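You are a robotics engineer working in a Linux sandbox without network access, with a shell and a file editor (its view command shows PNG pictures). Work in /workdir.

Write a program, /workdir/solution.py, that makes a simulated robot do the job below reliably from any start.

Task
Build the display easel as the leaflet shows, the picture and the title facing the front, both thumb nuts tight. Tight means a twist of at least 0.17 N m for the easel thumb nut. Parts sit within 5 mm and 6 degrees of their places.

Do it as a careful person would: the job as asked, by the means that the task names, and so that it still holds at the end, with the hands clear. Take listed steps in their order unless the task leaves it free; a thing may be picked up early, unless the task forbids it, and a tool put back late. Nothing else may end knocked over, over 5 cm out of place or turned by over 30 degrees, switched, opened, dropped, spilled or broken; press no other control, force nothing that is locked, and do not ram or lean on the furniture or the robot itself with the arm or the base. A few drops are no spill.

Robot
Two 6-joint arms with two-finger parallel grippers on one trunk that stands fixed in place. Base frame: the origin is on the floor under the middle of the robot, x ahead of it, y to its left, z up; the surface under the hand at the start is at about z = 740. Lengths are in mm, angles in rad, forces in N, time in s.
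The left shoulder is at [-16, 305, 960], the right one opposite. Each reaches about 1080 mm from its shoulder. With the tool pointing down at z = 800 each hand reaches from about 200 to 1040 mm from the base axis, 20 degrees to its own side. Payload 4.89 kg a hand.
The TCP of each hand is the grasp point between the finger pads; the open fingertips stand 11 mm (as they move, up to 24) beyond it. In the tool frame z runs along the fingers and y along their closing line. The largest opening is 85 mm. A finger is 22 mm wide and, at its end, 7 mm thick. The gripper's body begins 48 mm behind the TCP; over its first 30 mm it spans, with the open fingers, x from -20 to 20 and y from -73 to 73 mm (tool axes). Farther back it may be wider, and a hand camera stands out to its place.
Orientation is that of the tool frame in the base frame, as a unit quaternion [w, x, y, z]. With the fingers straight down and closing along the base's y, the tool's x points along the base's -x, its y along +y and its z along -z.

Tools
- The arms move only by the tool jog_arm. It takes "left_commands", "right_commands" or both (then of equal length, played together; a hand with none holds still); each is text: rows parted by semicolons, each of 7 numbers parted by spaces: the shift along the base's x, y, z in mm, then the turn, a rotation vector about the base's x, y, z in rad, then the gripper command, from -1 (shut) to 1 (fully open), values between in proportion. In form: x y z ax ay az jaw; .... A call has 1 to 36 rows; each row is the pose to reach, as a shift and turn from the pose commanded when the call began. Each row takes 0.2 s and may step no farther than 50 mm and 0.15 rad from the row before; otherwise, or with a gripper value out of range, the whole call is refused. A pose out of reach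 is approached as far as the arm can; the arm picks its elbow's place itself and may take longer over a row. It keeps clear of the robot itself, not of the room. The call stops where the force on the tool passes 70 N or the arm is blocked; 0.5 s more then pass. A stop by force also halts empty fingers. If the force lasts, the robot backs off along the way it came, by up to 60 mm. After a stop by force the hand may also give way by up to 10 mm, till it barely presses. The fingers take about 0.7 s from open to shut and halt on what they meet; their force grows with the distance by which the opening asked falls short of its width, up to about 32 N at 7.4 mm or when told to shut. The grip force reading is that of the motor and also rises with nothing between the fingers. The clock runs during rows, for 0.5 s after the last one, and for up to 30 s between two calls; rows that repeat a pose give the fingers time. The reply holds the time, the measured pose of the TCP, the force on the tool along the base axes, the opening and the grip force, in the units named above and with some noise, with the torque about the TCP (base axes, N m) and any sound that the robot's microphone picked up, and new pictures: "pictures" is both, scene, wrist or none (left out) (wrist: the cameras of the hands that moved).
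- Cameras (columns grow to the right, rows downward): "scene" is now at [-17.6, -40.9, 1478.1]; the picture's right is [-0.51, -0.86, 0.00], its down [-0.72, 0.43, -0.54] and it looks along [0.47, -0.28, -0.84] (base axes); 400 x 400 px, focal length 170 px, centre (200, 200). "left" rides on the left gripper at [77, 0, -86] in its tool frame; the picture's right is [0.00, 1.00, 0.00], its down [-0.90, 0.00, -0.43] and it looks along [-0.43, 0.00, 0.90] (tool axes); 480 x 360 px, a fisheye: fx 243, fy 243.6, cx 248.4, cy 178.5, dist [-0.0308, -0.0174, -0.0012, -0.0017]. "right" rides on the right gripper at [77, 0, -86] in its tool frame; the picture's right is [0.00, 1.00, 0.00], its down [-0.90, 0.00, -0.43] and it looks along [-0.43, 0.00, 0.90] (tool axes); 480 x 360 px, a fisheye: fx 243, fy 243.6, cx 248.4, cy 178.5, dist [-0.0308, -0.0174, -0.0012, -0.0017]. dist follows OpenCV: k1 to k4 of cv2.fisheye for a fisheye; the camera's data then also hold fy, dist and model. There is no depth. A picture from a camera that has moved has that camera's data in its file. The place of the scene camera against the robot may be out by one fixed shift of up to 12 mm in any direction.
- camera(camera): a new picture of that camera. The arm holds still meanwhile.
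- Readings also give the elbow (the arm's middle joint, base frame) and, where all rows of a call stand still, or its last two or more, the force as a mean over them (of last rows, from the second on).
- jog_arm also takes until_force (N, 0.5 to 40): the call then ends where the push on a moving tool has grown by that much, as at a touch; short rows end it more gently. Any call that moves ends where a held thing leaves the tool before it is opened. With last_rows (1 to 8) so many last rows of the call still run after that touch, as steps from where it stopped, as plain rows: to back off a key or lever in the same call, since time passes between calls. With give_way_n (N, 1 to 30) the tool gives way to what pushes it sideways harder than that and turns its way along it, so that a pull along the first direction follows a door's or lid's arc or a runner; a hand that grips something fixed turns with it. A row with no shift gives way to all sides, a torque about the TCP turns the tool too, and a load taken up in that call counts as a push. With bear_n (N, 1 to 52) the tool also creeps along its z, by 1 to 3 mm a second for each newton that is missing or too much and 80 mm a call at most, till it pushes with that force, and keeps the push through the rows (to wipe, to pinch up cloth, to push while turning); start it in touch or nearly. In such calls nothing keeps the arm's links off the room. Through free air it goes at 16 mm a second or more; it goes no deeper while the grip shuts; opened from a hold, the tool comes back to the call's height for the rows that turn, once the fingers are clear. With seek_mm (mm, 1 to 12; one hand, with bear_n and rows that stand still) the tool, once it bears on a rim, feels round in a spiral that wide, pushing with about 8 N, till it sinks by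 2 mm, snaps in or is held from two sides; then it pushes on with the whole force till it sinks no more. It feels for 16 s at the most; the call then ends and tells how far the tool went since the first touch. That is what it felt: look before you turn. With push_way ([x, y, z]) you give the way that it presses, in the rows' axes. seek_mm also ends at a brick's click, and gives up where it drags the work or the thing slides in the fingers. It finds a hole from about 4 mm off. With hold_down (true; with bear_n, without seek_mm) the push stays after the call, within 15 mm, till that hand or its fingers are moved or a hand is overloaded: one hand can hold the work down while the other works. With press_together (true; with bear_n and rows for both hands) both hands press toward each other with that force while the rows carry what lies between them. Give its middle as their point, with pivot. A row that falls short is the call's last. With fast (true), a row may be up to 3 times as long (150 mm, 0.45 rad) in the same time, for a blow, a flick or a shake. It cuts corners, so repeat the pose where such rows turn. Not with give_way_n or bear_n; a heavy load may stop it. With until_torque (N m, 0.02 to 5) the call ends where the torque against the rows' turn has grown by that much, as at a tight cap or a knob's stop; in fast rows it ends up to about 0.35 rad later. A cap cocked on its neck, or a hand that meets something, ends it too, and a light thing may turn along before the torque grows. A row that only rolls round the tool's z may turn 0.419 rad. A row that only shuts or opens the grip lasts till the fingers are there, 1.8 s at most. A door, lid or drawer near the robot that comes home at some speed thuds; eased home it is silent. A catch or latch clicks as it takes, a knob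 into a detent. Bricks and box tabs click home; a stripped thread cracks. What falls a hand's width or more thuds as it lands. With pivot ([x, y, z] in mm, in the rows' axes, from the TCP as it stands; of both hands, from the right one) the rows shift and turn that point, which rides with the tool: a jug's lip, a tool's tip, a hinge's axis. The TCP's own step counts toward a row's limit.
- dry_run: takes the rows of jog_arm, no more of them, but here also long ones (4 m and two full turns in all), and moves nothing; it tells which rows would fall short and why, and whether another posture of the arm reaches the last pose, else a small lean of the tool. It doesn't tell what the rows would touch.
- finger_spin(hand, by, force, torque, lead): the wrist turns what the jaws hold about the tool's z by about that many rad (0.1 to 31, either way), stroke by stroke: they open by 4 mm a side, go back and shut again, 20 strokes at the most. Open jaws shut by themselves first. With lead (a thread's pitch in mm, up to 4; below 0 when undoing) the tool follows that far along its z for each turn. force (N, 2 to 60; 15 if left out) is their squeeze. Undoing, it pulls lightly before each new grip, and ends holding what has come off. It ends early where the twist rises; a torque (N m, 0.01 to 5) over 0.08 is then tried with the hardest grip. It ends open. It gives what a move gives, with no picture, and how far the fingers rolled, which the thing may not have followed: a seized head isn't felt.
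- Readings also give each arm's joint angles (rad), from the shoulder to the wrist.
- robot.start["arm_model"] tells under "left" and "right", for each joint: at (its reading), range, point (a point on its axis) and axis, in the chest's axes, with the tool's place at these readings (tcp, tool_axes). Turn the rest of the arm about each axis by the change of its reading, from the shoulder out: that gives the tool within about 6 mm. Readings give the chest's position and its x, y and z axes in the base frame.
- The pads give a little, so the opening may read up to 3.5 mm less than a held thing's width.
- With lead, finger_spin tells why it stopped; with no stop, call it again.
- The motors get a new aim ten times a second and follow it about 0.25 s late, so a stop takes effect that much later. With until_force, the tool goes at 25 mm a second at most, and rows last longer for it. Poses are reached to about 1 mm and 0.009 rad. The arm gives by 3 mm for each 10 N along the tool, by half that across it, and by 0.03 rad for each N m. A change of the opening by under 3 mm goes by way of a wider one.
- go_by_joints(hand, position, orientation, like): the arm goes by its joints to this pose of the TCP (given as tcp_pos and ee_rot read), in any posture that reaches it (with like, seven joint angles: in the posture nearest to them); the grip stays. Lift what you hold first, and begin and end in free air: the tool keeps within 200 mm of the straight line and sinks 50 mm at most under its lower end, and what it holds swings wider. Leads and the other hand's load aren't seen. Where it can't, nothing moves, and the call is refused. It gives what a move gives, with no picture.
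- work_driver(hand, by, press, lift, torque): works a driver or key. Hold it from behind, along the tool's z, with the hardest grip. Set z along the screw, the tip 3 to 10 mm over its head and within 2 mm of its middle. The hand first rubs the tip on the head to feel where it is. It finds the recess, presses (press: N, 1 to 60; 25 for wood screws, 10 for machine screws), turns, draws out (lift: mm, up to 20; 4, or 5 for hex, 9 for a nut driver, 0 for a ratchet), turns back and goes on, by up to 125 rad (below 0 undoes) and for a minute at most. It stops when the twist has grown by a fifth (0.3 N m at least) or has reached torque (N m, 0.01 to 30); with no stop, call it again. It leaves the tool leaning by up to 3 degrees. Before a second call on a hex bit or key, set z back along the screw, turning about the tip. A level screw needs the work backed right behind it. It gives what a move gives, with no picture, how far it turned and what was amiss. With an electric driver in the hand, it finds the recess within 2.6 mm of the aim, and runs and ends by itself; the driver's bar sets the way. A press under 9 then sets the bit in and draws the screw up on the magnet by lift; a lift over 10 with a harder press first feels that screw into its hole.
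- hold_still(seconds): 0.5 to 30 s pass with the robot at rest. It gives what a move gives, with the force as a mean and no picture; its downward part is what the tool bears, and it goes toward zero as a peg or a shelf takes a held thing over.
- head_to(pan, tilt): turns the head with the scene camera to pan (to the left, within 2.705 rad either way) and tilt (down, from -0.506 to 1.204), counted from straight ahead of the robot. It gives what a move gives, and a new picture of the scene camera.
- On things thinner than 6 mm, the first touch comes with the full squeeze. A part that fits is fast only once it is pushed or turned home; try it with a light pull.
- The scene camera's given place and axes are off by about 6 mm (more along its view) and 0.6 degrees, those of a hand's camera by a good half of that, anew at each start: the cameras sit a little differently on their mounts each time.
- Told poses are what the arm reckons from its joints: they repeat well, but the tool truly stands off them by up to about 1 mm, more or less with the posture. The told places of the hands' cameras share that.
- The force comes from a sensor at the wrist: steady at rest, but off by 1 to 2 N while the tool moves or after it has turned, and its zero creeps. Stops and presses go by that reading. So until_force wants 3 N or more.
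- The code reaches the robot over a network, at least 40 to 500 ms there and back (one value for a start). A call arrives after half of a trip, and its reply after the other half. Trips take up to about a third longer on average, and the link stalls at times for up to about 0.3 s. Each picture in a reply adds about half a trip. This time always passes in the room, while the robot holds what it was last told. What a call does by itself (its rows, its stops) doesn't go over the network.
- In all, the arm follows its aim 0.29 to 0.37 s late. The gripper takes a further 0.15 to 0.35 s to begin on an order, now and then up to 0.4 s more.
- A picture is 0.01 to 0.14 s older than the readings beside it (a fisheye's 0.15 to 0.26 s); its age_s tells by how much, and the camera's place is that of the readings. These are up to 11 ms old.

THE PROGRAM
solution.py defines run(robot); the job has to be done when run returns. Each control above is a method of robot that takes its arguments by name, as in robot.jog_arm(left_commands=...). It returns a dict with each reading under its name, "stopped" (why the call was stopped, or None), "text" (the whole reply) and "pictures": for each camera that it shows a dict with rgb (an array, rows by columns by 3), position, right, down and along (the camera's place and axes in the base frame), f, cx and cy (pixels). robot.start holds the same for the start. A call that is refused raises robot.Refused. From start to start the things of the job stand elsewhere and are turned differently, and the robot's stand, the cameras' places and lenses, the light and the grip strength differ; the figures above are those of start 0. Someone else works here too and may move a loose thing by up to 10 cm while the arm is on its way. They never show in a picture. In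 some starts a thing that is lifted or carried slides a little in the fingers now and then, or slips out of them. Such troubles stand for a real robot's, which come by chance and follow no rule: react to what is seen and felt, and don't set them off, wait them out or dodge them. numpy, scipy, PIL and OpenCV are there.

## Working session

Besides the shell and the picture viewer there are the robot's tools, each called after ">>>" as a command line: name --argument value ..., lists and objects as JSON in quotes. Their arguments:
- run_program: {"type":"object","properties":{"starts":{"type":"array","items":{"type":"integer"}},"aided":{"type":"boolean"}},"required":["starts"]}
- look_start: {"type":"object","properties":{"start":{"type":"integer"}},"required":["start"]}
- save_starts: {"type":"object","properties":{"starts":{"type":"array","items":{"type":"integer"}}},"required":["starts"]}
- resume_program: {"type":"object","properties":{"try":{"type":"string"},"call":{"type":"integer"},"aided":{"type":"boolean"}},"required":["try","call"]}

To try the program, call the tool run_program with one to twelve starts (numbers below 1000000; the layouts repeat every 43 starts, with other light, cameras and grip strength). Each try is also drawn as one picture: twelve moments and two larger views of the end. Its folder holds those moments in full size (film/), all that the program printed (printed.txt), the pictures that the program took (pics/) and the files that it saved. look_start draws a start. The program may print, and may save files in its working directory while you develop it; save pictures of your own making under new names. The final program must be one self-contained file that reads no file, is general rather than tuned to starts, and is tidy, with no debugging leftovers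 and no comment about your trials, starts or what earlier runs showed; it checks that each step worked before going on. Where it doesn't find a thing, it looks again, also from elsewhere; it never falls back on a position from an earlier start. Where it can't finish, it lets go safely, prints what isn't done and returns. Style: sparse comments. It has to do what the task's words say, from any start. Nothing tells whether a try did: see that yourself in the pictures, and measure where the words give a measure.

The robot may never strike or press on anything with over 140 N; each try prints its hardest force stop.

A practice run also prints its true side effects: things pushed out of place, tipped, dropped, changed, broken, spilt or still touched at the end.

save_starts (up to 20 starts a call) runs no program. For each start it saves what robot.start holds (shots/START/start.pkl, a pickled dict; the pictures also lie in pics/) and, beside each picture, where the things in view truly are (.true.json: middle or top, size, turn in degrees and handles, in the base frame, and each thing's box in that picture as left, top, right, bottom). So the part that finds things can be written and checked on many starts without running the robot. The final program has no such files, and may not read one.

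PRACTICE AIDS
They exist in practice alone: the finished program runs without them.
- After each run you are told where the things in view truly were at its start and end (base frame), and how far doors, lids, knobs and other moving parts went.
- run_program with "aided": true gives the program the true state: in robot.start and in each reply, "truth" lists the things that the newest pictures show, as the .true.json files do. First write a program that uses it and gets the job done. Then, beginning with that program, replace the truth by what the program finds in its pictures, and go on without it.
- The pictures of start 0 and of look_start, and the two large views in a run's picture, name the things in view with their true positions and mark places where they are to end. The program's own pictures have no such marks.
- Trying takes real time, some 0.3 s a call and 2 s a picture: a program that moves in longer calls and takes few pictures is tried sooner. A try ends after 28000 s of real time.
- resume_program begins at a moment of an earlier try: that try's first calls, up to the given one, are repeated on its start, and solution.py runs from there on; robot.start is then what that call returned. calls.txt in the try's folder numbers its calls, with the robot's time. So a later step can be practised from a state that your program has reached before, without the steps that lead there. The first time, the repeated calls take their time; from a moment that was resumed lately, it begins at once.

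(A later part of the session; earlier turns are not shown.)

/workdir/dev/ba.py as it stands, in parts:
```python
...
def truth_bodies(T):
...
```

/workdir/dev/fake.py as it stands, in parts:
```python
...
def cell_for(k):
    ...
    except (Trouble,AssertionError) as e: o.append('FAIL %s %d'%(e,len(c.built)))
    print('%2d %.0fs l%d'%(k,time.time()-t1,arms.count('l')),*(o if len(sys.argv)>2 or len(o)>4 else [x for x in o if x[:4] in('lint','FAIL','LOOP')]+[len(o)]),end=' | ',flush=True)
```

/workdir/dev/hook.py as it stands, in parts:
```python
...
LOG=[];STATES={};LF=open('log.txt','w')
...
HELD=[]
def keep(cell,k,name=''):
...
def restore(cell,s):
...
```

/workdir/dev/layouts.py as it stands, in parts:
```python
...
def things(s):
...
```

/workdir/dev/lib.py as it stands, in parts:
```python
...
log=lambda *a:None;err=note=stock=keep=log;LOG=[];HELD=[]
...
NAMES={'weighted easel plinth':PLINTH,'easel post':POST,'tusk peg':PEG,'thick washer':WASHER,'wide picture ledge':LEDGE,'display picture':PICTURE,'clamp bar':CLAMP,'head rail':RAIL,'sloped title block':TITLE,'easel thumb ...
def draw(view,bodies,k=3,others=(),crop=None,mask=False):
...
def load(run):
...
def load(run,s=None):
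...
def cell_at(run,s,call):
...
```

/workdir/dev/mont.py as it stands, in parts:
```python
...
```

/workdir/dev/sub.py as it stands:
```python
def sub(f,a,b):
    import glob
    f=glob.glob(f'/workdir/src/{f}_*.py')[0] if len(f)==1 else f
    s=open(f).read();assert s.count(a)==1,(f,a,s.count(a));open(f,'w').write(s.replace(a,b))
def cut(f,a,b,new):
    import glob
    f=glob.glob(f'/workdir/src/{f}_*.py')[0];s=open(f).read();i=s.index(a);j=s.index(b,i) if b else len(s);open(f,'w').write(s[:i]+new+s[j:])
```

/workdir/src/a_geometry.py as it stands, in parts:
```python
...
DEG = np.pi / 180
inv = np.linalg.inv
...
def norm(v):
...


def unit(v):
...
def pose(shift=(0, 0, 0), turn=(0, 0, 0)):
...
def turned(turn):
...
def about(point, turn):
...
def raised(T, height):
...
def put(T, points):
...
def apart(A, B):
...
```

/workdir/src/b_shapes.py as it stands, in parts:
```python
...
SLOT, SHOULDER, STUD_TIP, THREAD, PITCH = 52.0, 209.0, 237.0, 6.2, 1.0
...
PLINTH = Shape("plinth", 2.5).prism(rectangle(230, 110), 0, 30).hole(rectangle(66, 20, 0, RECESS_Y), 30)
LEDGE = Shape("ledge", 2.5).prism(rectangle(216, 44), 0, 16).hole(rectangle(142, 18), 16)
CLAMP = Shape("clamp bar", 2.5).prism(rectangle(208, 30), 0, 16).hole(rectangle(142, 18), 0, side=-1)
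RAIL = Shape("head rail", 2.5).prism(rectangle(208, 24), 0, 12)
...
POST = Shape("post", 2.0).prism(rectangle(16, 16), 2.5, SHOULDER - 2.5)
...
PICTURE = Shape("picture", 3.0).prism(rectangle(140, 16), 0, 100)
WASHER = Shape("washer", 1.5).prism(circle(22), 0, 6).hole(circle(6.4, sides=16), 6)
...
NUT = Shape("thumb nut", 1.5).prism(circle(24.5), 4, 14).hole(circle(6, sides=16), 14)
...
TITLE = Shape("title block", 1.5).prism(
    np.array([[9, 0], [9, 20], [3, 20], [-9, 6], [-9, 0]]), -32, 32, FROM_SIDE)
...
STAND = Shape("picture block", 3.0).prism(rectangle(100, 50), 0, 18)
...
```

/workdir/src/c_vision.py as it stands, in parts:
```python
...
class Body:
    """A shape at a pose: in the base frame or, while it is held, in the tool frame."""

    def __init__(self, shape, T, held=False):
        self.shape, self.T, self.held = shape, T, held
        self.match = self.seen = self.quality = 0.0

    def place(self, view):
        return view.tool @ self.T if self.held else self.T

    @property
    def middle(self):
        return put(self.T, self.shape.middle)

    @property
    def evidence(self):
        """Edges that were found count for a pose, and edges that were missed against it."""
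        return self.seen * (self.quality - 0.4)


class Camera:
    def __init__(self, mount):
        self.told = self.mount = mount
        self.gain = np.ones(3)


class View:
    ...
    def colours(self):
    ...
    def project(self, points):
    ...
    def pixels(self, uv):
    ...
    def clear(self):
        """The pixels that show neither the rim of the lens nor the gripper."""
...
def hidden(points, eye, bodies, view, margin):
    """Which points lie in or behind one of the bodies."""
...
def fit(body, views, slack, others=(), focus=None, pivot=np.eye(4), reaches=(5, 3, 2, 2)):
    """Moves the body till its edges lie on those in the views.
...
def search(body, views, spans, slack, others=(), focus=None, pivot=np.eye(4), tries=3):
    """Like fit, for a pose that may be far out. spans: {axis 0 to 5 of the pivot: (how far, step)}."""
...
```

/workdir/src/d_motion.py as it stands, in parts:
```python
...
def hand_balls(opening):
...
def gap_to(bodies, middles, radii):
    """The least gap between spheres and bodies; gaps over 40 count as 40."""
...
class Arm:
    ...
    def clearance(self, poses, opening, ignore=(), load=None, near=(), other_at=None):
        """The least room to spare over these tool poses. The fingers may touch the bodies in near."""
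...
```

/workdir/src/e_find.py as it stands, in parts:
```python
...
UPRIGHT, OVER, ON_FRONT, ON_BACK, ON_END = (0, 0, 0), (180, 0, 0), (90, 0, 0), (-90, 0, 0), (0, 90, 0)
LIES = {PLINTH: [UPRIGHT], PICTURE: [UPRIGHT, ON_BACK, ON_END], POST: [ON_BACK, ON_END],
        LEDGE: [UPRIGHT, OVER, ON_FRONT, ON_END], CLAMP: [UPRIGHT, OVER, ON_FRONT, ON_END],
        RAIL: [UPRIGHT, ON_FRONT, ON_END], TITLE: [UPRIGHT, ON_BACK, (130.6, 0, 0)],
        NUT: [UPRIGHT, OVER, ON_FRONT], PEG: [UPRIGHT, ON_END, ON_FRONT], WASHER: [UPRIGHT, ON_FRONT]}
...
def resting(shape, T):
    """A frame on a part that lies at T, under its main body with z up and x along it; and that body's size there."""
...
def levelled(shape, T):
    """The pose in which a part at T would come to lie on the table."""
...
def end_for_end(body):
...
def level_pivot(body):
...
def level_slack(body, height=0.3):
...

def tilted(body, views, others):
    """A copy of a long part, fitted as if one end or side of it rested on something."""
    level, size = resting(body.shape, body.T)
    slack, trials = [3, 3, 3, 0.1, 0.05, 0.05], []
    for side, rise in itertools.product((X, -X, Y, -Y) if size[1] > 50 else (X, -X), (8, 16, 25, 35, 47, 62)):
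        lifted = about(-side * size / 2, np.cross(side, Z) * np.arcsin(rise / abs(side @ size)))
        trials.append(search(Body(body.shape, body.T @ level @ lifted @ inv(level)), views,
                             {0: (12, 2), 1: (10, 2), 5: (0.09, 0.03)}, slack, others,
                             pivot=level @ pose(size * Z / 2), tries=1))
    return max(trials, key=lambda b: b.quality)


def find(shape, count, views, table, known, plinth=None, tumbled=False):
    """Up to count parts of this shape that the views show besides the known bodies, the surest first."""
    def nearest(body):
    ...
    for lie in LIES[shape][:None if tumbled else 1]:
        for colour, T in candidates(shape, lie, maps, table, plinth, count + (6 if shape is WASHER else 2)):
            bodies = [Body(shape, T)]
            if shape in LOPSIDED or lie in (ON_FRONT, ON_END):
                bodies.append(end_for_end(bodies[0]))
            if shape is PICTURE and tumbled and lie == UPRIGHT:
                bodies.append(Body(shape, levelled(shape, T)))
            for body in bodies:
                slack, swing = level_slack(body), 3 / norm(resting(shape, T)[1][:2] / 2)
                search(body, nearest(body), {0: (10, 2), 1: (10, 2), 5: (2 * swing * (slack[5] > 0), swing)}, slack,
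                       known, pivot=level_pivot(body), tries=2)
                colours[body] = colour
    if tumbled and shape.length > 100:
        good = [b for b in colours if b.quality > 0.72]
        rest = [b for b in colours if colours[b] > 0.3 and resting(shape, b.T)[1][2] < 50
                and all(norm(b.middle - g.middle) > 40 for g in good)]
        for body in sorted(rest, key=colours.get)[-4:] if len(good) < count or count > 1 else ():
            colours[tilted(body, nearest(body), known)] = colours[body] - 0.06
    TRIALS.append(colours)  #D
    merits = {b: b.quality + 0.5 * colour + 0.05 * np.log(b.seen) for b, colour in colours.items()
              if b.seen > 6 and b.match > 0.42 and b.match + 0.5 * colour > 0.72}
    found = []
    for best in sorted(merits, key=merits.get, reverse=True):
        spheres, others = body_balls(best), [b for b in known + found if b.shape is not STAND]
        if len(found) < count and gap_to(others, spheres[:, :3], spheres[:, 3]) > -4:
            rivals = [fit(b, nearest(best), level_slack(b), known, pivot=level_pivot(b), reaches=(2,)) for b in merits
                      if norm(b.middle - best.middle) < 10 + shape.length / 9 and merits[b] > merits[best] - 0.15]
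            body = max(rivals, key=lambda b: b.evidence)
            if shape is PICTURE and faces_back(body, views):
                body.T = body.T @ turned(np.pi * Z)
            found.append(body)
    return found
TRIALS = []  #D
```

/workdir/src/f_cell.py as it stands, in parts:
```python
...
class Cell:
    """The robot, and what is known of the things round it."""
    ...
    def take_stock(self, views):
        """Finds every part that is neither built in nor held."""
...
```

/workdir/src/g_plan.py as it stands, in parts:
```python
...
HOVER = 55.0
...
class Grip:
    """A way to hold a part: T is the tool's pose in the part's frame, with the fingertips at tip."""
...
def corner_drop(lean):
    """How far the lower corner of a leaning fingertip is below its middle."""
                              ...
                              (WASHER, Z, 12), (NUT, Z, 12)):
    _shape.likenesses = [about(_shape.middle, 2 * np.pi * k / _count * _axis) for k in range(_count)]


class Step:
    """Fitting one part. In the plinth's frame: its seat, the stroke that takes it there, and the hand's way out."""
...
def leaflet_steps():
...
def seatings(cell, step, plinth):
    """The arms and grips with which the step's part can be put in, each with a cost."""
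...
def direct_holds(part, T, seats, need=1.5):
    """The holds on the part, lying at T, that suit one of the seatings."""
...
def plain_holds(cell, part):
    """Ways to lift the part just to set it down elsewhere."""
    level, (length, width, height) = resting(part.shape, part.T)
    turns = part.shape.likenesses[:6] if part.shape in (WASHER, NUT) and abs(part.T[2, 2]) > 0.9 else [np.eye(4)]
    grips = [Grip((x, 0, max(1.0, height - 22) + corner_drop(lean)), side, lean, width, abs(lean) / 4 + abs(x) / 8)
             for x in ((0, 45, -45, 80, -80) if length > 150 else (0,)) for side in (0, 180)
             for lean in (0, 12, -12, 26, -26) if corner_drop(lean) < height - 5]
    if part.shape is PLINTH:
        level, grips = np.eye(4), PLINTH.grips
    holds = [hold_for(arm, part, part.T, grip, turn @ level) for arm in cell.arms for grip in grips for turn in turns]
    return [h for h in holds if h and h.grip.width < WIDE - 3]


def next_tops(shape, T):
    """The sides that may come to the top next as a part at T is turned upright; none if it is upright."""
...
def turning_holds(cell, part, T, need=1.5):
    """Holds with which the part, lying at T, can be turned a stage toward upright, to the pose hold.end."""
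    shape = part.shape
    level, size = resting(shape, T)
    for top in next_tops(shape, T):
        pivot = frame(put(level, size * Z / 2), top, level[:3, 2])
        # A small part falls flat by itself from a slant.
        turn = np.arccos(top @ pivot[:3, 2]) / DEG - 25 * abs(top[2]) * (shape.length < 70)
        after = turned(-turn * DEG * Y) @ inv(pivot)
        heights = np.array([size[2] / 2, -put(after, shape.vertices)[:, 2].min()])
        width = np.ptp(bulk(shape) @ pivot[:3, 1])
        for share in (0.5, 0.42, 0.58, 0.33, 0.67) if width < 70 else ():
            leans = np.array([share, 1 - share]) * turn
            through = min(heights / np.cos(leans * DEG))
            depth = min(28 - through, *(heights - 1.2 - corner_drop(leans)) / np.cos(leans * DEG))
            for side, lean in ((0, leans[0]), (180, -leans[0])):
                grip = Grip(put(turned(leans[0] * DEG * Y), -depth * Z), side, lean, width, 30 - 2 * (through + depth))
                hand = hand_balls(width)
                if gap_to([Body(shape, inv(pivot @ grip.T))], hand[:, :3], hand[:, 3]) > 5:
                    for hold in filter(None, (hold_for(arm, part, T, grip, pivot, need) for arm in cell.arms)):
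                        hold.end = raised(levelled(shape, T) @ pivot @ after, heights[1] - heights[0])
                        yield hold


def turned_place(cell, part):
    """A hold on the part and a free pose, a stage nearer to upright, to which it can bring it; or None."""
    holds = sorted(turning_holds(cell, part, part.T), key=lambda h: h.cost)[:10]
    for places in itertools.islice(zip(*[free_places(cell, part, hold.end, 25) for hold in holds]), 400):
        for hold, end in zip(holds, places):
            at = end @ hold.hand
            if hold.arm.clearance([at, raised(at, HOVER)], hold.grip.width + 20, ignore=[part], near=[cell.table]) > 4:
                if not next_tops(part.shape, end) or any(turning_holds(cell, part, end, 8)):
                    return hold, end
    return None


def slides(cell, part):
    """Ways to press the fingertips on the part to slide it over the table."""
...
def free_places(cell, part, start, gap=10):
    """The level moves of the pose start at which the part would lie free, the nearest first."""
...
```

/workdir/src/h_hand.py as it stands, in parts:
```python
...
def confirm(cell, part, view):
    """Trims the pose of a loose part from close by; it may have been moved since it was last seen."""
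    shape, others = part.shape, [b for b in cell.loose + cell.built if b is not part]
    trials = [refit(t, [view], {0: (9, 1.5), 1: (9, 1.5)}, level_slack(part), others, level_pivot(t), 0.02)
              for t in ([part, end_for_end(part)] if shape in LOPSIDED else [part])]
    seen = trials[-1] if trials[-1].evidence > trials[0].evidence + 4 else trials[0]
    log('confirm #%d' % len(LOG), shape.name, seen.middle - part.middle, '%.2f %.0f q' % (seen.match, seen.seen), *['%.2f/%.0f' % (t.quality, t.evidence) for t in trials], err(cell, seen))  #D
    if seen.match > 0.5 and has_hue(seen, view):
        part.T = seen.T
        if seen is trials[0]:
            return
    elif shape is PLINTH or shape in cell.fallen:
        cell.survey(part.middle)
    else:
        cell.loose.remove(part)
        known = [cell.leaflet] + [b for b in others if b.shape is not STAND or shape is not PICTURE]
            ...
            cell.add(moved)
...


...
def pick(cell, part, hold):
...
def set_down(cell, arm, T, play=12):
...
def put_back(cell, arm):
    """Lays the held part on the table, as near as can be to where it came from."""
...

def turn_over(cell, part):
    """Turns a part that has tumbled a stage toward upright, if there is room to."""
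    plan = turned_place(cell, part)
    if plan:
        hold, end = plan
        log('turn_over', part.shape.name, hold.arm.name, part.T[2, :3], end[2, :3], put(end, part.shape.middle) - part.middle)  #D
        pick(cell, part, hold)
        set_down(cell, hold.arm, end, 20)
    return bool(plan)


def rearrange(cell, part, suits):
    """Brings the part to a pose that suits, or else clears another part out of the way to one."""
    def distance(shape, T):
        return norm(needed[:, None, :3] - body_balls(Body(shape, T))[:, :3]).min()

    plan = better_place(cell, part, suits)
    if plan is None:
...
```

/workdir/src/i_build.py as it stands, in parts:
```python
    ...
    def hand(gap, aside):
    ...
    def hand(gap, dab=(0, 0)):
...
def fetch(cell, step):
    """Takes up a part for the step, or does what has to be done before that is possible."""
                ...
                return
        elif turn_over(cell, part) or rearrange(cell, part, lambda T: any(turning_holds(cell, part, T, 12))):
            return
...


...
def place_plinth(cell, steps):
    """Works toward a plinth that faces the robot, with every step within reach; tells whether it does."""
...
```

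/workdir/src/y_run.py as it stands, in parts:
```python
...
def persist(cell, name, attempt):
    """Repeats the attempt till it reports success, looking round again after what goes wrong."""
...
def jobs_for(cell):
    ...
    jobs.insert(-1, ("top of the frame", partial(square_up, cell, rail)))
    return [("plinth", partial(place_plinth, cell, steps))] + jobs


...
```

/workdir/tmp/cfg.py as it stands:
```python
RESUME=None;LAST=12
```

```bash
cd /workdir; cat > dev/e1.py <<'E'
from sub import *
cut('g','    grips = [Grip((x, 0, max(1.0','    if part.shape is PLINTH:','''    # Leaning fingers take the thin washer near their lower corners.
    grips = [Grip((x - 6 * (height < 7) * np.sign(lean) * np.cos(side * DEG), 0, max(0.9, height - 22) + corner_drop(lean)),
                  side, lean, width, abs(lean) / 4 + abs(x) / 8)
             for x in ((0, 45, -45, 80, -80) if length > 150 else (0,)) for side in (0, 180)
             for lean in (0, 12, -12, 26, -26) if abs(lean) < 3 * height]
''')
E
python3 dev/e1.py; cd dev; python3 fake.py '[39]' 1; cat > t_turn.py <<'E'
from fake import *
import time
H={};o=[]
def moved(c,p,h,T):
    d=put(T,p.shape.middle)-p.middle;a=p.T@h.hand;b=T@h.hand
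    o.append(f"{'t' if hasattr(h,'end') else 'c' if h.grip else 's'}{h.arm.name[0]}{norm(d[:2]):.0f}"+(f"({np.arccos(-a[2,2])/DEG:.0f},{np.arccos(-b[2,2])/DEG:.0f},{(30-h.grip.cost)/2:.0f})" if hasattr(h,'end') else ''));p.T=levelled(p.shape,T)
lib.pick=lambda c,p,h:H.update(p=p,h=h)
lib.set_down=lambda c,a,T,pl:moved(c,H.pop('p'),H['h'],T)
lib.slide=moved;lib.confirm=Cell.survey=Cell.look_at=lambda *a:None
rng=np.random.default_rng(1)
for k in eval(sys.argv[1]):
  c=cell_for(k);any(place_plinth(c,leaflet_steps()) for _ in range(5))
  for st in leaflet_steps():
    ps=[b for b in c.loose if b.shape is st.shape]
    if len(ps)==1:
      p=ps[0];T0=p.T
      for lie in LIES[st.shape][1:]+[OVER]*(st.shape is PICTURE):
        if st.shape is PICTURE and lie==ON_BACK or (lie==ON_END and st.shape.length>100 and st.shape is not POST): continue
        p.T=next(free_places(c,p,levelled(p.shape,pose(put(T0,p.shape.middle),rng.uniform(0,7)*Z)@turned(np.multiply(lie,DEG))),3));o.clear();t=time.time();H.clear()
        try:
          for _ in range(7):
            fetch(c,st)
            if 'p' in H: break
          else: o.append('LOOP')
        except Trouble as e: o.append('FAIL')
        print(k,st.shape.name[-5:],lie[:2],*o,'%.0fs'%(time.time()-t),end=' | ',flush=True)
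    if ps: c.loose.remove(ps[0])
    c.built.append(Body(st.shape,c.plinth.T@st.seat))
  print()
E
python3 t_turn.py '[2,8]'
```

```text
39 4s l2 linth:cr-50,25,-20  rail:sr-75,-25,0 FAIL there is no way to take hold of the washer 10 | 2 post (0, 90) 0s | 2 peg (0, 90) tr14(45,45,13) tr13(27,38,11) 1s | 2 peg (90, 0) tr13(33,33,11) 0s | 2 ledge (180, 0) tr25(30,60,11) cr0 cr0 cr0 cr0 cr0 cr0 LOOP 14s | 2 ledge (90, 0) cr75 cr56 FAIL 57s | 2 cture (180, 0) tr90(52,38,28) tl25(38,52,28) 1s | 2 p bar (180, 0) tr0(38,52,10) tr0(60,30,11) 0s | 2 p bar (90, 0) cr50 FAIL 44s | 2  rail (90, 0) sr25 tr25(38,52,20) tr0(52,38,5) cr71 4s | 2 asher (90, 0) tr25(44,21,10) FAIL 7s | 2 b nut (180, 0) tr35(30,60,8) tr0(44,21,14) 1s | 2 b nut (90, 0) tr25(44,21,14) 0s | 2 block (-90, 0) tr0(21,44,14) 1s | 2 block (130.6, 0) tr4(61,44,12) 0s | 
8 post (0, 90) cl125 1s | 8 peg (0, 90) tl14(45,45,13) tr12(33,33,11) 1s | 8 peg (90, 0) tl26(33,33,11) 0s | 8 ledge (180, 0) tl0(52,38,10) cl0 cl0 cl0 cl0 cl0 cl0 LOOP 13s | 8 ledge (90, 0) cl79 cl50 FAIL 50s | 8 cture (180, 0) tl25(52,38,28) tl0(38,52,28) 0s | 8 p bar (180, 0) sr0 tl25(45,45,10) tl0(60,30,11) cr56 5s | 8 p bar (90, 0) FAIL 20s | 8  rail (90, 0) sr50 tl71(38,52,20) tr0(60,30,6) cr50 4s | 8 asher (90, 0) tl35(44,21,10) FAIL 8s | 8 b nut (180, 0) tr0(30,60,8) tr0(44,21,14) 2s | 8 b nut (90, 0) tr0(44,21,14) 1s | 8 block (-90, 0) cr0 tr25(27,38,13) 2s | 8 block (130.6, 0) sr56 tr4(44,61,12) 5s | 
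```

```bash
cd /workdir; cat > dev/e1.py <<'E'
from sub import *
sub('g','''                hand = hand_balls(width)
                if gap_to([Body(shape, inv(pivot @ grip.T))], hand[:, :3], hand[:, 3]) > 5:''','''                if gap_to([Body(shape, inv(pivot @ grip.T))], palm[:, :3], palm[:, 3]) > 5:''')
sub('g','''        for share in (0.5,''','''        palm = hand_balls(width)[hand_balls(width)[:, 2] < -60]
        for share in (0.5,''')
sub('g','''for k in range(_count)]
''','''for k in range(_count)]
for _shape in (RAIL, WASHER):
    _shape.likenesses += [about(_shape.middle, np.pi * X) @ _turn for _turn in _shape.likenesses]
''')
E
python3 dev/e1.py; cd dev; cat > q.py <<'E'
from fake import *
c=cell_for(2);p=[b for b in c.loose if b.shape is LEDGE][0]
p.T=levelled(LEDGE,p.T@turned(np.pi/2*Y))
for h in sorted(turning_holds(c,p,p.T),key=lambda h:h.cost)[:10]:
    e=list(itertools.islice(free_places(c,p,h.end,25),400))
    print(h.arm.name,round(h.cost),np.arccos(-(h.end@h.hand)[2,2])/DEG//1,len(e),max([h.arm.clearance([x@h.hand],64,ignore=[p],near=[c.table]) for x in e[:100]],default=0))
c=cell_for(39)
for p in c.loose:
  if p.shape in(WASHER,NUT,TITLE):
    print(p.shape.name,p.middle,put(inv(c.table.T),p.middle),len(plain_holds(c,p)),len(slides(c,p)))
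E
python3 q.py
```

```text
right 9 60.0 0 0
right 10 37.0 0 0
right 10 52.0 0 0
right 10 45.0 0 0
right 12 60.0 0 0
right 13 37.0 0 0
right 13 52.0 0 0
right 13 45.0 0 0
right 14 29.0 0 0
right 17 29.0 0 0
washer [ 612. -367.  743.] [13.96 61.79  3.  ] 33 38
washer [ 401. -261.  743.] [ -91.48 -149.49    3.  ] 66 68
title block [ 409. -413.  750.] [  60.5  -141.09   10.  ] 16 44
thumb nut [ 319. -501.  747.] [ 148.73 -230.86    7.  ] 25 30
thumb nut [ 407. -475.  747.] [ 122.5  -142.93    7.  ] 47 47
```

```bash
cd /workdir/dev; python3 -c "
from sub import *
sub('g','free_places(cell, part, hold.end, 25)','free_places(cell, part, hold.end)')
sub('g','def free_places(cell, part, start, gap=10):','def free_places(cell, part, start):')
sub('g','4 if part.shape is PLINTH else gap','4 if part.shape is PLINTH else 10')
"; cat > q.py <<'E'
from fake import *
H={}
lib.pick=lambda c,p,h:H.update(p=p,h=h)
def sd(c,a,T,pl): H.pop('p').T=T
lib.set_down=sd;lib.confirm=Cell.survey=Cell.look_at=lambda *a:None
for k in range(43):
  c=cell_for(k);any(place_plinth(c,leaflet_steps()) for _ in range(5))
  for p in c.loose:
    q=put(inv(c.plinth.T),p.middle)
    if q[1]>0 and abs(q[0])<190 and p.shape is not STAND:
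      S=leaflet_steps();i=max(j for j,s in enumerate(S) if s.shape is p.shape);b=c.built;c.built=b+[Body(s.shape,c.plinth.T@s.seat) for s in S[:i]]
      h=plain_holds(c,p);c.built=b
      if len(h)<8: print(k,p.shape.name,q[:2].round(),len(h),end='; ')
E
python3 q.py
```

```text
17 washer [-21. 100.] 2; 28 washer [-29.  98.] 0; 30 peg [-95.  81.] 0; 31 washer [ 59. 104.] 6; 39 washer [20. 78.] 0; 40 peg [71. 98.] 4; 41 washer [ -0. 104.] 5; 
```

```bash
cd /workdir; cat > dev/e1.py <<'E'
from sub import *
s=open('/workdir/src/i_build.py').read()
open('/workdir/src/i_build.py','w').write(s.rstrip('\n')+'''


def bring_forward(cell, steps):
    """Brings out a small part that the easel would shut in behind it; tells whether there was none."""
    def shut_in(T):
        x, y, _ = put(inv(cell.plinth.T), T[:3, 3])
        return y > 0 and abs(x) < PLINTH.high[0] + 15

    for arm in (a for a in cell.arms if a.load):
        put_back(cell, arm)
    for part in (b for b in cell.loose if b.shape.length < 70 and shut_in(b.T)):
        seats = list(seatings(cell, next(s for s in steps if s.shape is part.shape), cell.plinth.T))
        if rearrange(cell, part, lambda T: not shut_in(T) and (next_tops(part.shape, T) or any(direct_holds(part, T, seats, 9)))):
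            return False
    return True
''')
sub('y','''[("plinth", partial(place_plinth, cell, steps))] + jobs''','''[("plinth", partial(place_plinth, cell, steps)), ("small parts", partial(bring_forward, cell, steps))] + jobs''')
sub('/workdir/dev/fake.py','''      for st in leaflet_steps():''','''      assert any(bring_forward(c,leaflet_steps()) for _ in range(7));o.append('/')
      for st in leaflet_steps():''')
sub('/workdir/dev/fake.py',"len(o)>4","len(o)>8")
E
python3 dev/e1.py; cat > dev/x3.py <<'E'
_run=run;_clear=stand_clear
def stand_clear(cell):
    keep(cell,14,'end');_clear(cell)
def run(robot):
  try:
    if not RESUME: return _run(robot)
    cell=Cell(robot);first=RESUME[1];restore(cell,pickle.load(open(RESUME[0]+'/log.pkl','rb'))[2][first])
    for k,(name,job) in list(enumerate(jobs_for(cell)[2:]))[first:LAST+1]:
        keep(cell,k,name);persist(cell,name,job)
    stand_clear(cell)
  except Stuck as e: log('GIVE UP',e)
  finally: pickle.dump((robot.start,LOG,STATES,HELD),open('log.pkl','wb'))
E
echo 'RESUME=None;LAST=13' > tmp/cfg.py; cd dev; (python3 fake.py '[17,28,30,31,39,40,41,4,6,12,16]' > /tmp/f1.txt &  python3 t_turn.py '[2,8,20]' | sed -E 's/\([0-9,]*\)//g'; wait; cat /tmp/f1.txt); df -h /workdir | tail -1; free -g | head -2
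```

```text
17 8s l5 4 | 28 9s l3 5 | 30 8s l5 4 | 31 22s l4 7 | 39 12s l2 linth:cr-50,25,-20 6 | 40 6s l1 3 | 41 28s l2 5 |  4 24s l1 linth:cl-0,-0,-160 7 |  6 15s l1 6 | 12 12s l0 8 | 16 29s l3 linth:cl-50,50,-20 7 | /dev/vda        252G  2.8G   79G   4% /
               total        used        free      shared  buff/cache   available
Mem:               3           0           3           0           0           3Traceback (most recent call last):
  File "/workdir/dev/t_turn.py", line 19, in <module>
    p.T=next(free_places(c,p,levelled(p.shape,pose(put(T0,p.shape.middle),rng.uniform(0,7)*Z)@turned(np.multiply(lie,DEG))),3));o.clear();t=time.time();H.clear()
             ~~~~~~~~~~~^^^^^^^^^^^^^^^^^^^^^^^^^^^^^^^^^^^^^^^^^^^^^^^^^^^^^^^^^^^^^^^^^^^^^^^^^^^^^^^^^^^^^^^^^^^^^^^^^^^^^^
TypeError: free_places() takes 3 positional arguments but 4 were given
```

```bash
cd /workdir/dev; sed -i 's/DEG))),3));/DEG)))));/' t_turn.py; python3 t_turn.py '[2,8,20]' | sed -E 's/\([0-9,]*\)//g'; cat > q.py <<'E'
from lib import *
import time
for s,ks,sh in ((38,[32,33],POST),(38,[111,112,114],POST),(27,[404,405,406],CLAMP),(12,[394,395,396],NUT),(16,range(378,402),NUT)):
    L,V,S,H=load(19,s);c=cell_at(19,s,ks[0]);vs=[V[k] for k in range(min(ks)-1,max(ks)+1) if k in V];t=time.time()
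    for b in find(sh,1+(s==16),vs,c.table,[c.leaflet]+c.built+[b for b in c.loose if b.shape is not sh],c.plinth,True):
        tr=min((t for v in vs for t in v.reply['truth'] if NAMES.get(t['name']) is sh),key=lambda t:norm(t['centre']-b.middle))
        print(s,len(vs),sh.name,b.middle-tr['centre'],b.T[2,:3],tr['tilt'],'%.2f %.0f'%(b.quality,b.evidence),'%.1fs'%(time.time()-t),sorted([round(x.evidence) for x in TRIALS[-1] if norm(x.middle-b.middle)<35])[::-1])
E
python3 q.py
```

```text
2 post (0, 90) 0s | 2 peg (0, 90) tr14 tr13 1s | 2 peg (90, 0) tr13 0s | 2 ledge (180, 0) tr0 tr25 1s | 2 ledge (90, 0) tr0 tr25 1s | 2 cture (180, 0) tr0 tr0 1s | 2 p bar (180, 0) tr0 tr0 1s | 2 p bar (90, 0) tr0 tr0 1s | 2  rail (90, 0) sr0 tr0 tr103 cr50 4s | 2 asher (90, 0) tr0 cr50 5s | 2 b nut (180, 0) tr0 tr0 1s | 2 b nut (90, 0) tr0 0s | 2 block (-90, 0) tr0 1s | 2 block (130.6, 0) tr4 0s | 
8 post (0, 90) cl50 1s | 8 peg (0, 90) tl14 tl13 1s | 8 peg (90, 0) tl13 1s | 8 ledge (180, 0) tl0 tr215 20s | 8 ledge (90, 0) tr25 cl0 cl0 cl0 cl0 cl0 cl0 LOOP 107s | 8 cture (180, 0) tl0 tl0 1s | 8 p bar (180, 0) sr0 tl25 tl0 cr56 7s | 8 p bar (90, 0) sr0 tl0 tl0 cr79 10s | 8  rail (90, 0) sr25 tl0 tr35 cr75 4s | 8 asher (90, 0) tr0 1s | 8 b nut (180, 0) tr0 tr0 2s | 8 b nut (90, 0) tr0 1s | 8 block (-90, 0) tl25 1s | 8 block (130.6, 0) sr56 tr4 5s | 
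20 post (0, 90) cr125 2s | 20 peg (0, 90) tr14 tr13 1s | 20 peg (90, 0) tl13 1s | 20 ledge (180, 0) tr0 tr0 1s | 20 ledge (90, 0) tr25 tr0 2s | 20 cture (180, 0) tl0 tl0 1s | 20 p bar (180, 0) tr0 tr0 1s | 20 p bar (90, 0) tr25 tr0 17s | 20  rail (90, 0) sr25 tr0 tr35 cr50 5s | 20 asher (90, 0) tr0 1s | 20 b nut (180, 0) tr25 tr0 1s | 20 b nut (90, 0) tr0 0s | 20 block (-90, 0) cl0 tl0 4s | 20 block (130.6, 0) tr4 0s | 
38 2 post [-27.13  -0.61   0.08] [-1.  0.  0.] 90 0.91 85 1.1s [85, 82, 68, 38]
38 3 post [-28.17   7.86   0.38] [-1.  0.  0.] 90 0.83 140 1.4s [140, 136, 134, 126]
27 3 clamp bar [ 0.33 -0.53 -0.2 ] [ 0. -0. -1.] 180 0.74 250 2.2s [250, 154, 30, 30, 24, 24]
12 4 thumb nut [-1.22  1.61 -0.15] [ 0.  0. -1.] 180 0.73 37 0.7s [37, 10, -8, -13]
16 25 thumb nut [-0.81 -0.75 -0.14] [ 0. -0. -1.] 180 0.61 29 1.7s [29, 24, -10, -15]
16 25 thumb nut [0.08 0.2  0.29] [-0.  1.  0.] 90 0.55 14 1.7s [14, 13, 1, -4]
```

```bash
cd /workdir/dev; cat > q.py <<'E'
from lib import *
s=38;sh=POST
L,V,S,H=load(19,s);c=cell_at(19,s,32);vs=[V[k] for k in range(31,34) if k in V]
b=find(sh,1,vs,c.table,[c.leaflet]+c.built+[b for b in c.loose if b.shape is not sh],c.plinth,True)[0]
R=[x for x in TRIALS[-1] if norm(x.middle-b.middle)<35]
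for x in R: print(x.middle,x.T[2,:3],x.T[:3,2],round(x.seen),x.quality,x.evidence)
cv2.imwrite('/workdir/tmp/a.png',np.vstack([np.hstack([draw(v,[x],k=2,crop=190) for x in R]) for v in vs]))
E
python3 q.py
```

```text
[ 479.76 -139.36  748.09] [-0. -1. -0.] [-1.   -0.02 -0.  ] 195 0.7459109623841186 67.59208442719347
[ 431.97 -140.14  748.03] [ 0. -1.  0.] [1.   0.02 0.  ] 141 0.6720902875715703 38.29200301966904
[ 495.36 -139.07  748.05] [-1. -0. -0.] [ 1.    0.02 -0.  ] 192 0.8291936558326264 82.44731639292544
[ 464.87 -139.61  748.08] [-1.  0.  0.] [-1.   -0.02  0.  ] 167 0.9058294142918073 84.69910039185724
```

View /workdir/tmp/a.png

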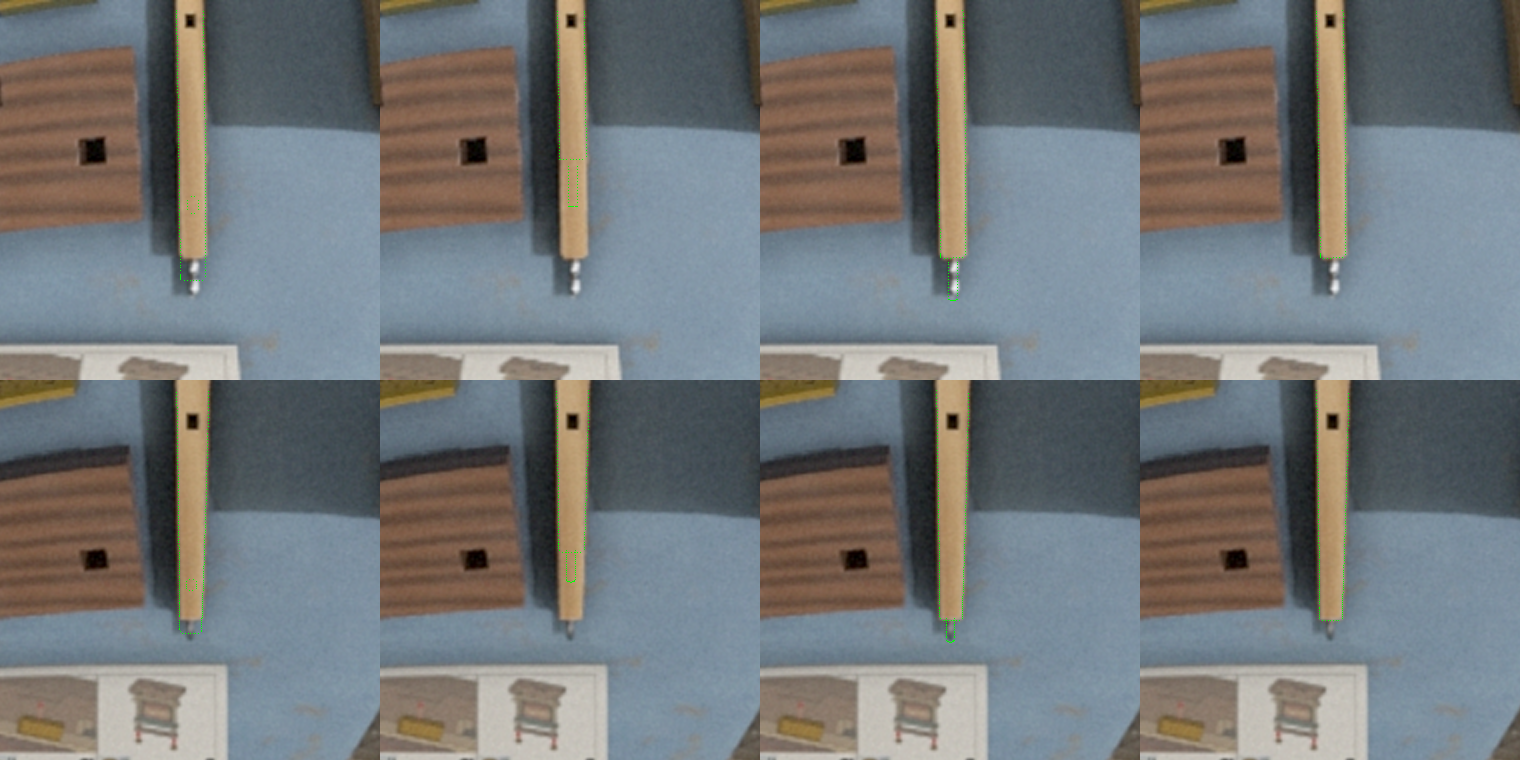

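```bash
cd /workdir/dev; python3 - <<'E'
from sub import *
sub('c','(self.quality - 0.4)','(self.quality - 0.3)')
cut('e','''                slack, swing = level_slack(body), 3''','''                colours[body] = colour''','''                level, size = resting(shape, body.T)
                slack, swing = level_slack(body), 6 / norm(size[:2])
                spans = {0: (max(10, size[0] / 5), 2), 1: (10, 2), 5: (2 * swing * (slack[5] > 0), swing)}
                search(body, nearest(body), spans, slack, known, pivot=level, tries=2)
''')
sub('e','''            rivals = [fit(b, nearest(best), level_slack(b), known, pivot=level_pivot(b), reaches=(2,)) for b in merits
                      if norm(b.middle - best.middle) < 10 + shape.length / 9 and merits[b] > merits[best] - 0.15]
            body = max(rivals, key=lambda b: b.evidence)
''','''            rivals = [b for b in merits if norm(b.middle - best.middle) < 15 and merits[b] > merits[best] - 0.15]
            if shape is POST:
                rivals = [Body(POST, b.T @ turned(roll * Z)) for b in (best, end_for_end(best))
                          for roll in (0, np.pi / 2)[:1 + tumbled]]
            body = max((fit(b, nearest(best), level_slack(b), known, pivot=level_pivot(b), reaches=(3, 2)) for b in rivals),
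                       key=lambda b: b.evidence)
''')
E
cat > q.py <<'E'
from lib import *
import time
for s,ks,sh in ((38,[32,33],POST),(38,[111,112,114],POST),(38,[111,112],POST),(38,[114],POST),(38,[49],POST),(38,[21],POST),(38,[131],POST),(27,[404,405,406],CLAMP)):
    L,V,S,H=load(19,s);c=cell_at(19,s,ks[0]);vs=[V[k] for k in range(min(ks)-1,max(ks)+1) if k in V];t=time.time()
    for b in find(sh,1+(s==16),vs,c.table,[c.leaflet]+c.built+[b for b in c.loose if b.shape is not sh],c.plinth,True):
        tr=min((t for v in vs for t in v.reply['truth'] if NAMES.get(t['name']) is sh),key=lambda t:norm(t['centre']-b.middle))
        print(s,len(vs),sh.name,b.middle-tr['centre'],b.T[2,:3],tr['tilt'],'%.2f'%b.quality,'%.1fs'%(time.time()-t),[round(fit(Body(sh,x.T@turned(r*Z)),vs,level_slack(b),pivot=level_pivot(Body(sh,x.T@turned(r*Z))),reaches=(3,2)).evidence) for x in(b,end_for_end(b)) for r in (0,np.pi/2)])
E
python3 q.py
```

```text
38 2 post [ 2.65 -0.09  0.12] [-0.  1.  0.] 90 0.81 1.4s [108, 101, 97, 102]
38 3 post [-28.17   7.86   0.38] [-1.  0.  0.] 90 0.83 1.9s [174, 170, 173, 166]
38 2 post [-27.02   7.58   0.2 ] [-1.  0. -0.] 90 0.85 1.4s [99, 97, 98, 94]
38 1 post [ 1.03 -0.43  0.24] [-1.  0. -0.] 90 0.79 0.9s [80, 77, 80, 77]
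38 1 post [1.39 0.75 0.28] [0. 1. 0.] 90 0.82 0.9s [92, 89, 79, 82]
38 2 post [ 0.99 -0.17  0.79] [-0. -1.  0.] 90 0.87 1.3s [116, 109, 103, 104]
38 2 post [ 0.22 -1.95  1.48] [-1.  0. -0.] 90 0.85 1.2s [163, 158, 149, 147]
27 3 clamp bar [ 0.33 -0.53 -0.2 ] [ 0. -0. -1.] 180 0.74 2.5s [324, -258, 324, -258]
```

```bash
cd /workdir/dev; python3 - <<'E'
from sub import *
sub('e','''def tilted(''','''def evidence(body, views, others):
    """Edges that a fit found count for its pose and those missed against it; so do the stud and slot of a post."""
    total = body.seen * (body.quality - 0.3)
    for view in views if body.shape is POST else ():
        eye = put(inv(body.T), view.eye[:3, 3])
        marks = [(z * Z, 7.5 * unit(np.cross(eye, Z))) for z in np.linspace(SHOULDER + 9, STUD_TIP - 4, 4)]
        if abs(unit(eye - SLOT * Z)[1]) > 0.4:
            marks += [(8 * np.sign(eye[1]) * Y + z * Z, 13 * Z) for z in (SLOT - 2, SLOT, SLOT + 2)]
        for middle, aside in marks:
            points = put(body.T, [middle, middle + aside, middle - aside])
            at = view.pixels(view.project(points))
            if view.clear[at].all() and not hidden(points[:1], view.eye[:3, 3], others, view, 0)[0]:
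                here, *beside = np.log(view.data["rgb"][at] + 10.0)
                total += 8 * (min(norm(beside - here).min() / 0.4, 1) - 0.4)
    return total


def tilted(''')
sub('e','key=lambda b: b.evidence)','key=lambda b: evidence(b, nearest(best), known))')
cut('c','''    @property
    def evidence''','''
class Camera''','')
sub('h','''    seen = trials[-1] if trials[-1].evidence > trials[0].evidence + 4 else trials[0]''','''    seen = max(trials, key=lambda t: evidence(t, [view], others) + 5 * (t is trials[0]))''')
sub('h','t.evidence','evidence(t, [view], others)')
E
sed -i 's/round(fit(\(.*\)reaches=(3,2)).evidence)/round(evidence(fit(\1reaches=(3,2)),vs,c.built))/' q.py; python3 q.py; sed -n 20,36p ../src/c_vision.py; cat t_find.py
```

```text
38 2 post [ 2.65 -0.09  0.12] [-0.  1.  0.] 90 0.81 1.3s [140, 122, 81, 102]
38 3 post [ 1.14 -0.41  0.38] [-1. -0. -0.] 90 0.77 1.9s [211, 199, 174, 151]
38 2 post [ 2.28 -0.76  0.21] [-1. -0.  0.] 90 0.79 1.4s [122, 109, 99, 83]
38 1 post [ 1.03 -0.43  0.24] [-1.  0. -0.] 90 0.79 0.8s [93, 87, 80, 69]
38 1 post [1.39 0.75 0.28] [0. 1. 0.] 90 0.82 0.8s [109, 101, 71, 82]
38 2 post [ 0.99 -0.17  0.79] [-0. -1.  0.] 90 0.87 1.3s [140, 120, 86, 95]
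38 2 post [ 0.22 -1.95  1.48] [-1.  0. -0.] 90 0.85 1.1s [196, 164, 127, 112]
27 3 clamp bar [ 0.33 -0.53 -0.2 ] [ 0. -0. -1.] 180 0.74 2.5s [324, -258, 324, -258]

class Body:
    """A shape at a pose: in the base frame or, while it is held, in the tool frame."""

    def __init__(self, shape, T, held=False):
        self.shape, self.T, self.held = shape, T, held
        self.match = self.seen = self.quality = 0.0

    def place(self, view):
        return view.tool @ self.T if self.held else self.T

    @property
    def middle(self):
        return put(self.T, self.shape.middle)


class Camera:
from lib import *
from layouts import things
from ba import truth_bodies
import time
def judge(tag,V,t,l,B,tumbled=False):
    known=[l];pl=None;o=[];t0=time.time()
    for sh,n in KIT.items():
        TRIALS.clear();F=find(sh,n,V,t,known,pl,tumbled);known+=F
        if sh is PLINTH and F: pl=F[0]
        if sh is PICTURE and F: known.append(Body(STAND,F[0].T@pose(-6*Z)))
        TB=[b for b in B if b.shape is sh]
        def ok(f,b): return norm(f.middle-b.middle)<6 and (sh in(WASHER,NUT) or min(apart(f.T@S,b.T)[1] for S in sh.likenesses)<.15)
        for b in TB:
            if not any(ok(f,b) for f in F): o.append(f'MISS {sh.name} '+' '.join('(m%.2f c%.2f s%.0f)'%(x.match,x.colour,x.seen) for x in TRIALS if ok(x,b)))
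        for f in F:
            if not any(ok(f,b) for b in TB) and len(TB)==n: o.append('FALSE %s m%.2f c%.2f s%.0f d%.0f'%(sh.name,f.match,f.colour,f.seen,min(norm(f.middle-b.middle) for b in TB)))
        for x in TRIALS:
            if len(TB)==n: ST.setdefault(sh.name,[]).append((any(ok(x,b) for b in TB),min(norm(x.middle-b.middle) for b in TB)<30,x.match,x.colour))
    if o: print(tag,'%.0fs'%(time.time()-t0),*o,sep='; ',flush=True)
ST={}
def stats():
    for k,v in ST.items():
        v=np.array(v);P=lambda m,q:np.percentile(v[m][:,2:],q,0).ravel() if m.any() else ''
        print('%-12s'%k,'true',P(v[:,0]>0,[0,10,50]),'flip',P((v[:,0]==0)&(v[:,1]>0),[50,100]),'false',P(v[:,1]==0,[50,100]))
if __name__=='__main__':
  for s in eval(sys.argv[1]):
    d=start(s);c=d['pictures']
    V=[View(c['scene'],Camera(np.eye(4)))]
    for h in('left','right'):
        cam=Camera(MOUNT);v=View(c[h],cam,WIDE);calibrate(cam,[v]);V.append(v)
    t=find_table(V);l=find_leaflet(t,V)
    judge(s,V[1:],t,l,truth_bodies(things(s)))
  stats()
```

```bash
cd /workdir/dev; python3 - <<'E'
from sub import *
cut('h','def turn_over','def rearrange','''def turn_over(cell, part):
    """Turns a part that has tumbled a stage toward upright, or else brings it to where there is more room for that."""
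    def choice(T, need):
        return len(list(turning_holds(cell, part, T, need)))

    plan = turned_place(cell, part)
    if plan is None:
        now = choice(part.T, 1.5)
        return rearrange(cell, part, lambda T: choice(T, 10) > now)
    hold, end = plan
    log('turn_over', part.shape.name, hold.arm.name, part.T[2, :3], end[2, :3], put(end, part.shape.middle) - part.middle)  #D
    pick(cell, part, hold)
    set_down(cell, hold.arm, end, 16)
    return True


''')
sub('i','elif turn_over(cell, part) or rearrange(cell, part, lambda T: any(turning_holds(cell, part, T, 12))):','elif turn_over(cell, part):')
cut('g','''    holds = sorted(turning_holds(cell, part, part.T)''','''                if not next_tops(part.shape, end)''','''    holds = sorted(turning_holds(cell, part, part.T), key=lambda h: h.cost)[:24]
    for places in itertools.zip_longest(*[free_places(cell, part, hold.end) for hold in holds]):
        for hold, end in zip(holds, places):
            if end is not None and hold.arm.clearance([end @ hold.hand, raised(end @ hold.hand, HOVER)],
                                                      hold.grip.width + 16, ignore=[part], near=[cell.table]) > 3:
''')
E
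(python3 t_turn.py '[8]' | sed -E 's/\([0-9,]*\)//g' | cut -c1-330) & cat > t_stock.py <<'E'
from lib import *
from ba import truth_bodies
from layouts import things
import time
for run,s in eval(sys.argv[1]):
    L,V,S,H=load(run,s);k0=S[0]['call'] if -1 not in S else S[-1]['call'];c=cell_at(run,s,k0);t=time.time();c.loose=[];c.built=[]
    c.take_stock([v for k,v in V.items() if isinstance(k,str) or k<=k0][:8]);B=truth_bodies(things(s%43));K=c.loose+c.built
    ok=lambda f,b: f.shape is b.shape and norm(f.middle-b.middle)<3 and (f.shape in(WASHER,NUT,STAND) or min(apart(f.T@S,b.T)[1] for S in f.shape.likenesses)<.1)
    print(s,len(K),[b.shape.name for b in B if not any(ok(f,b) for f in K)],'%.0fs'%(time.time()-t),end='; ')
E
python3 t_stock.py '[(19,s) for s in (3,8,12,16,27,38)]'; wait
```

```text
3 15 [] 8s; 8 15 [] 9s; 12 15 [] 8s; 16 15 [] 8s; 27 15 [] 8s; 38 15 [] 8s; 8 post (0, 90) 0s | 8 peg (0, 90) tr14 tr13 1s | 8 peg (90, 0) tl13 1s | 8 ledge (180, 0) tl0 tr202 37s | 8 ledge (90, 0) tr25 tl25 6s | 8 cture (180, 0) tl25 tl25 1s | 8 p bar (180, 0) tl35 tr79 cr25 6s | 8 p bar (90, 0) tr0 tr0 cr56 12s | 8  rail (90, 0) sr25 tl0 tl0 cl103 6s | 8 asher (90, 0) tr0 1s | 8 b nut (180, 0) tl0 tr0
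```

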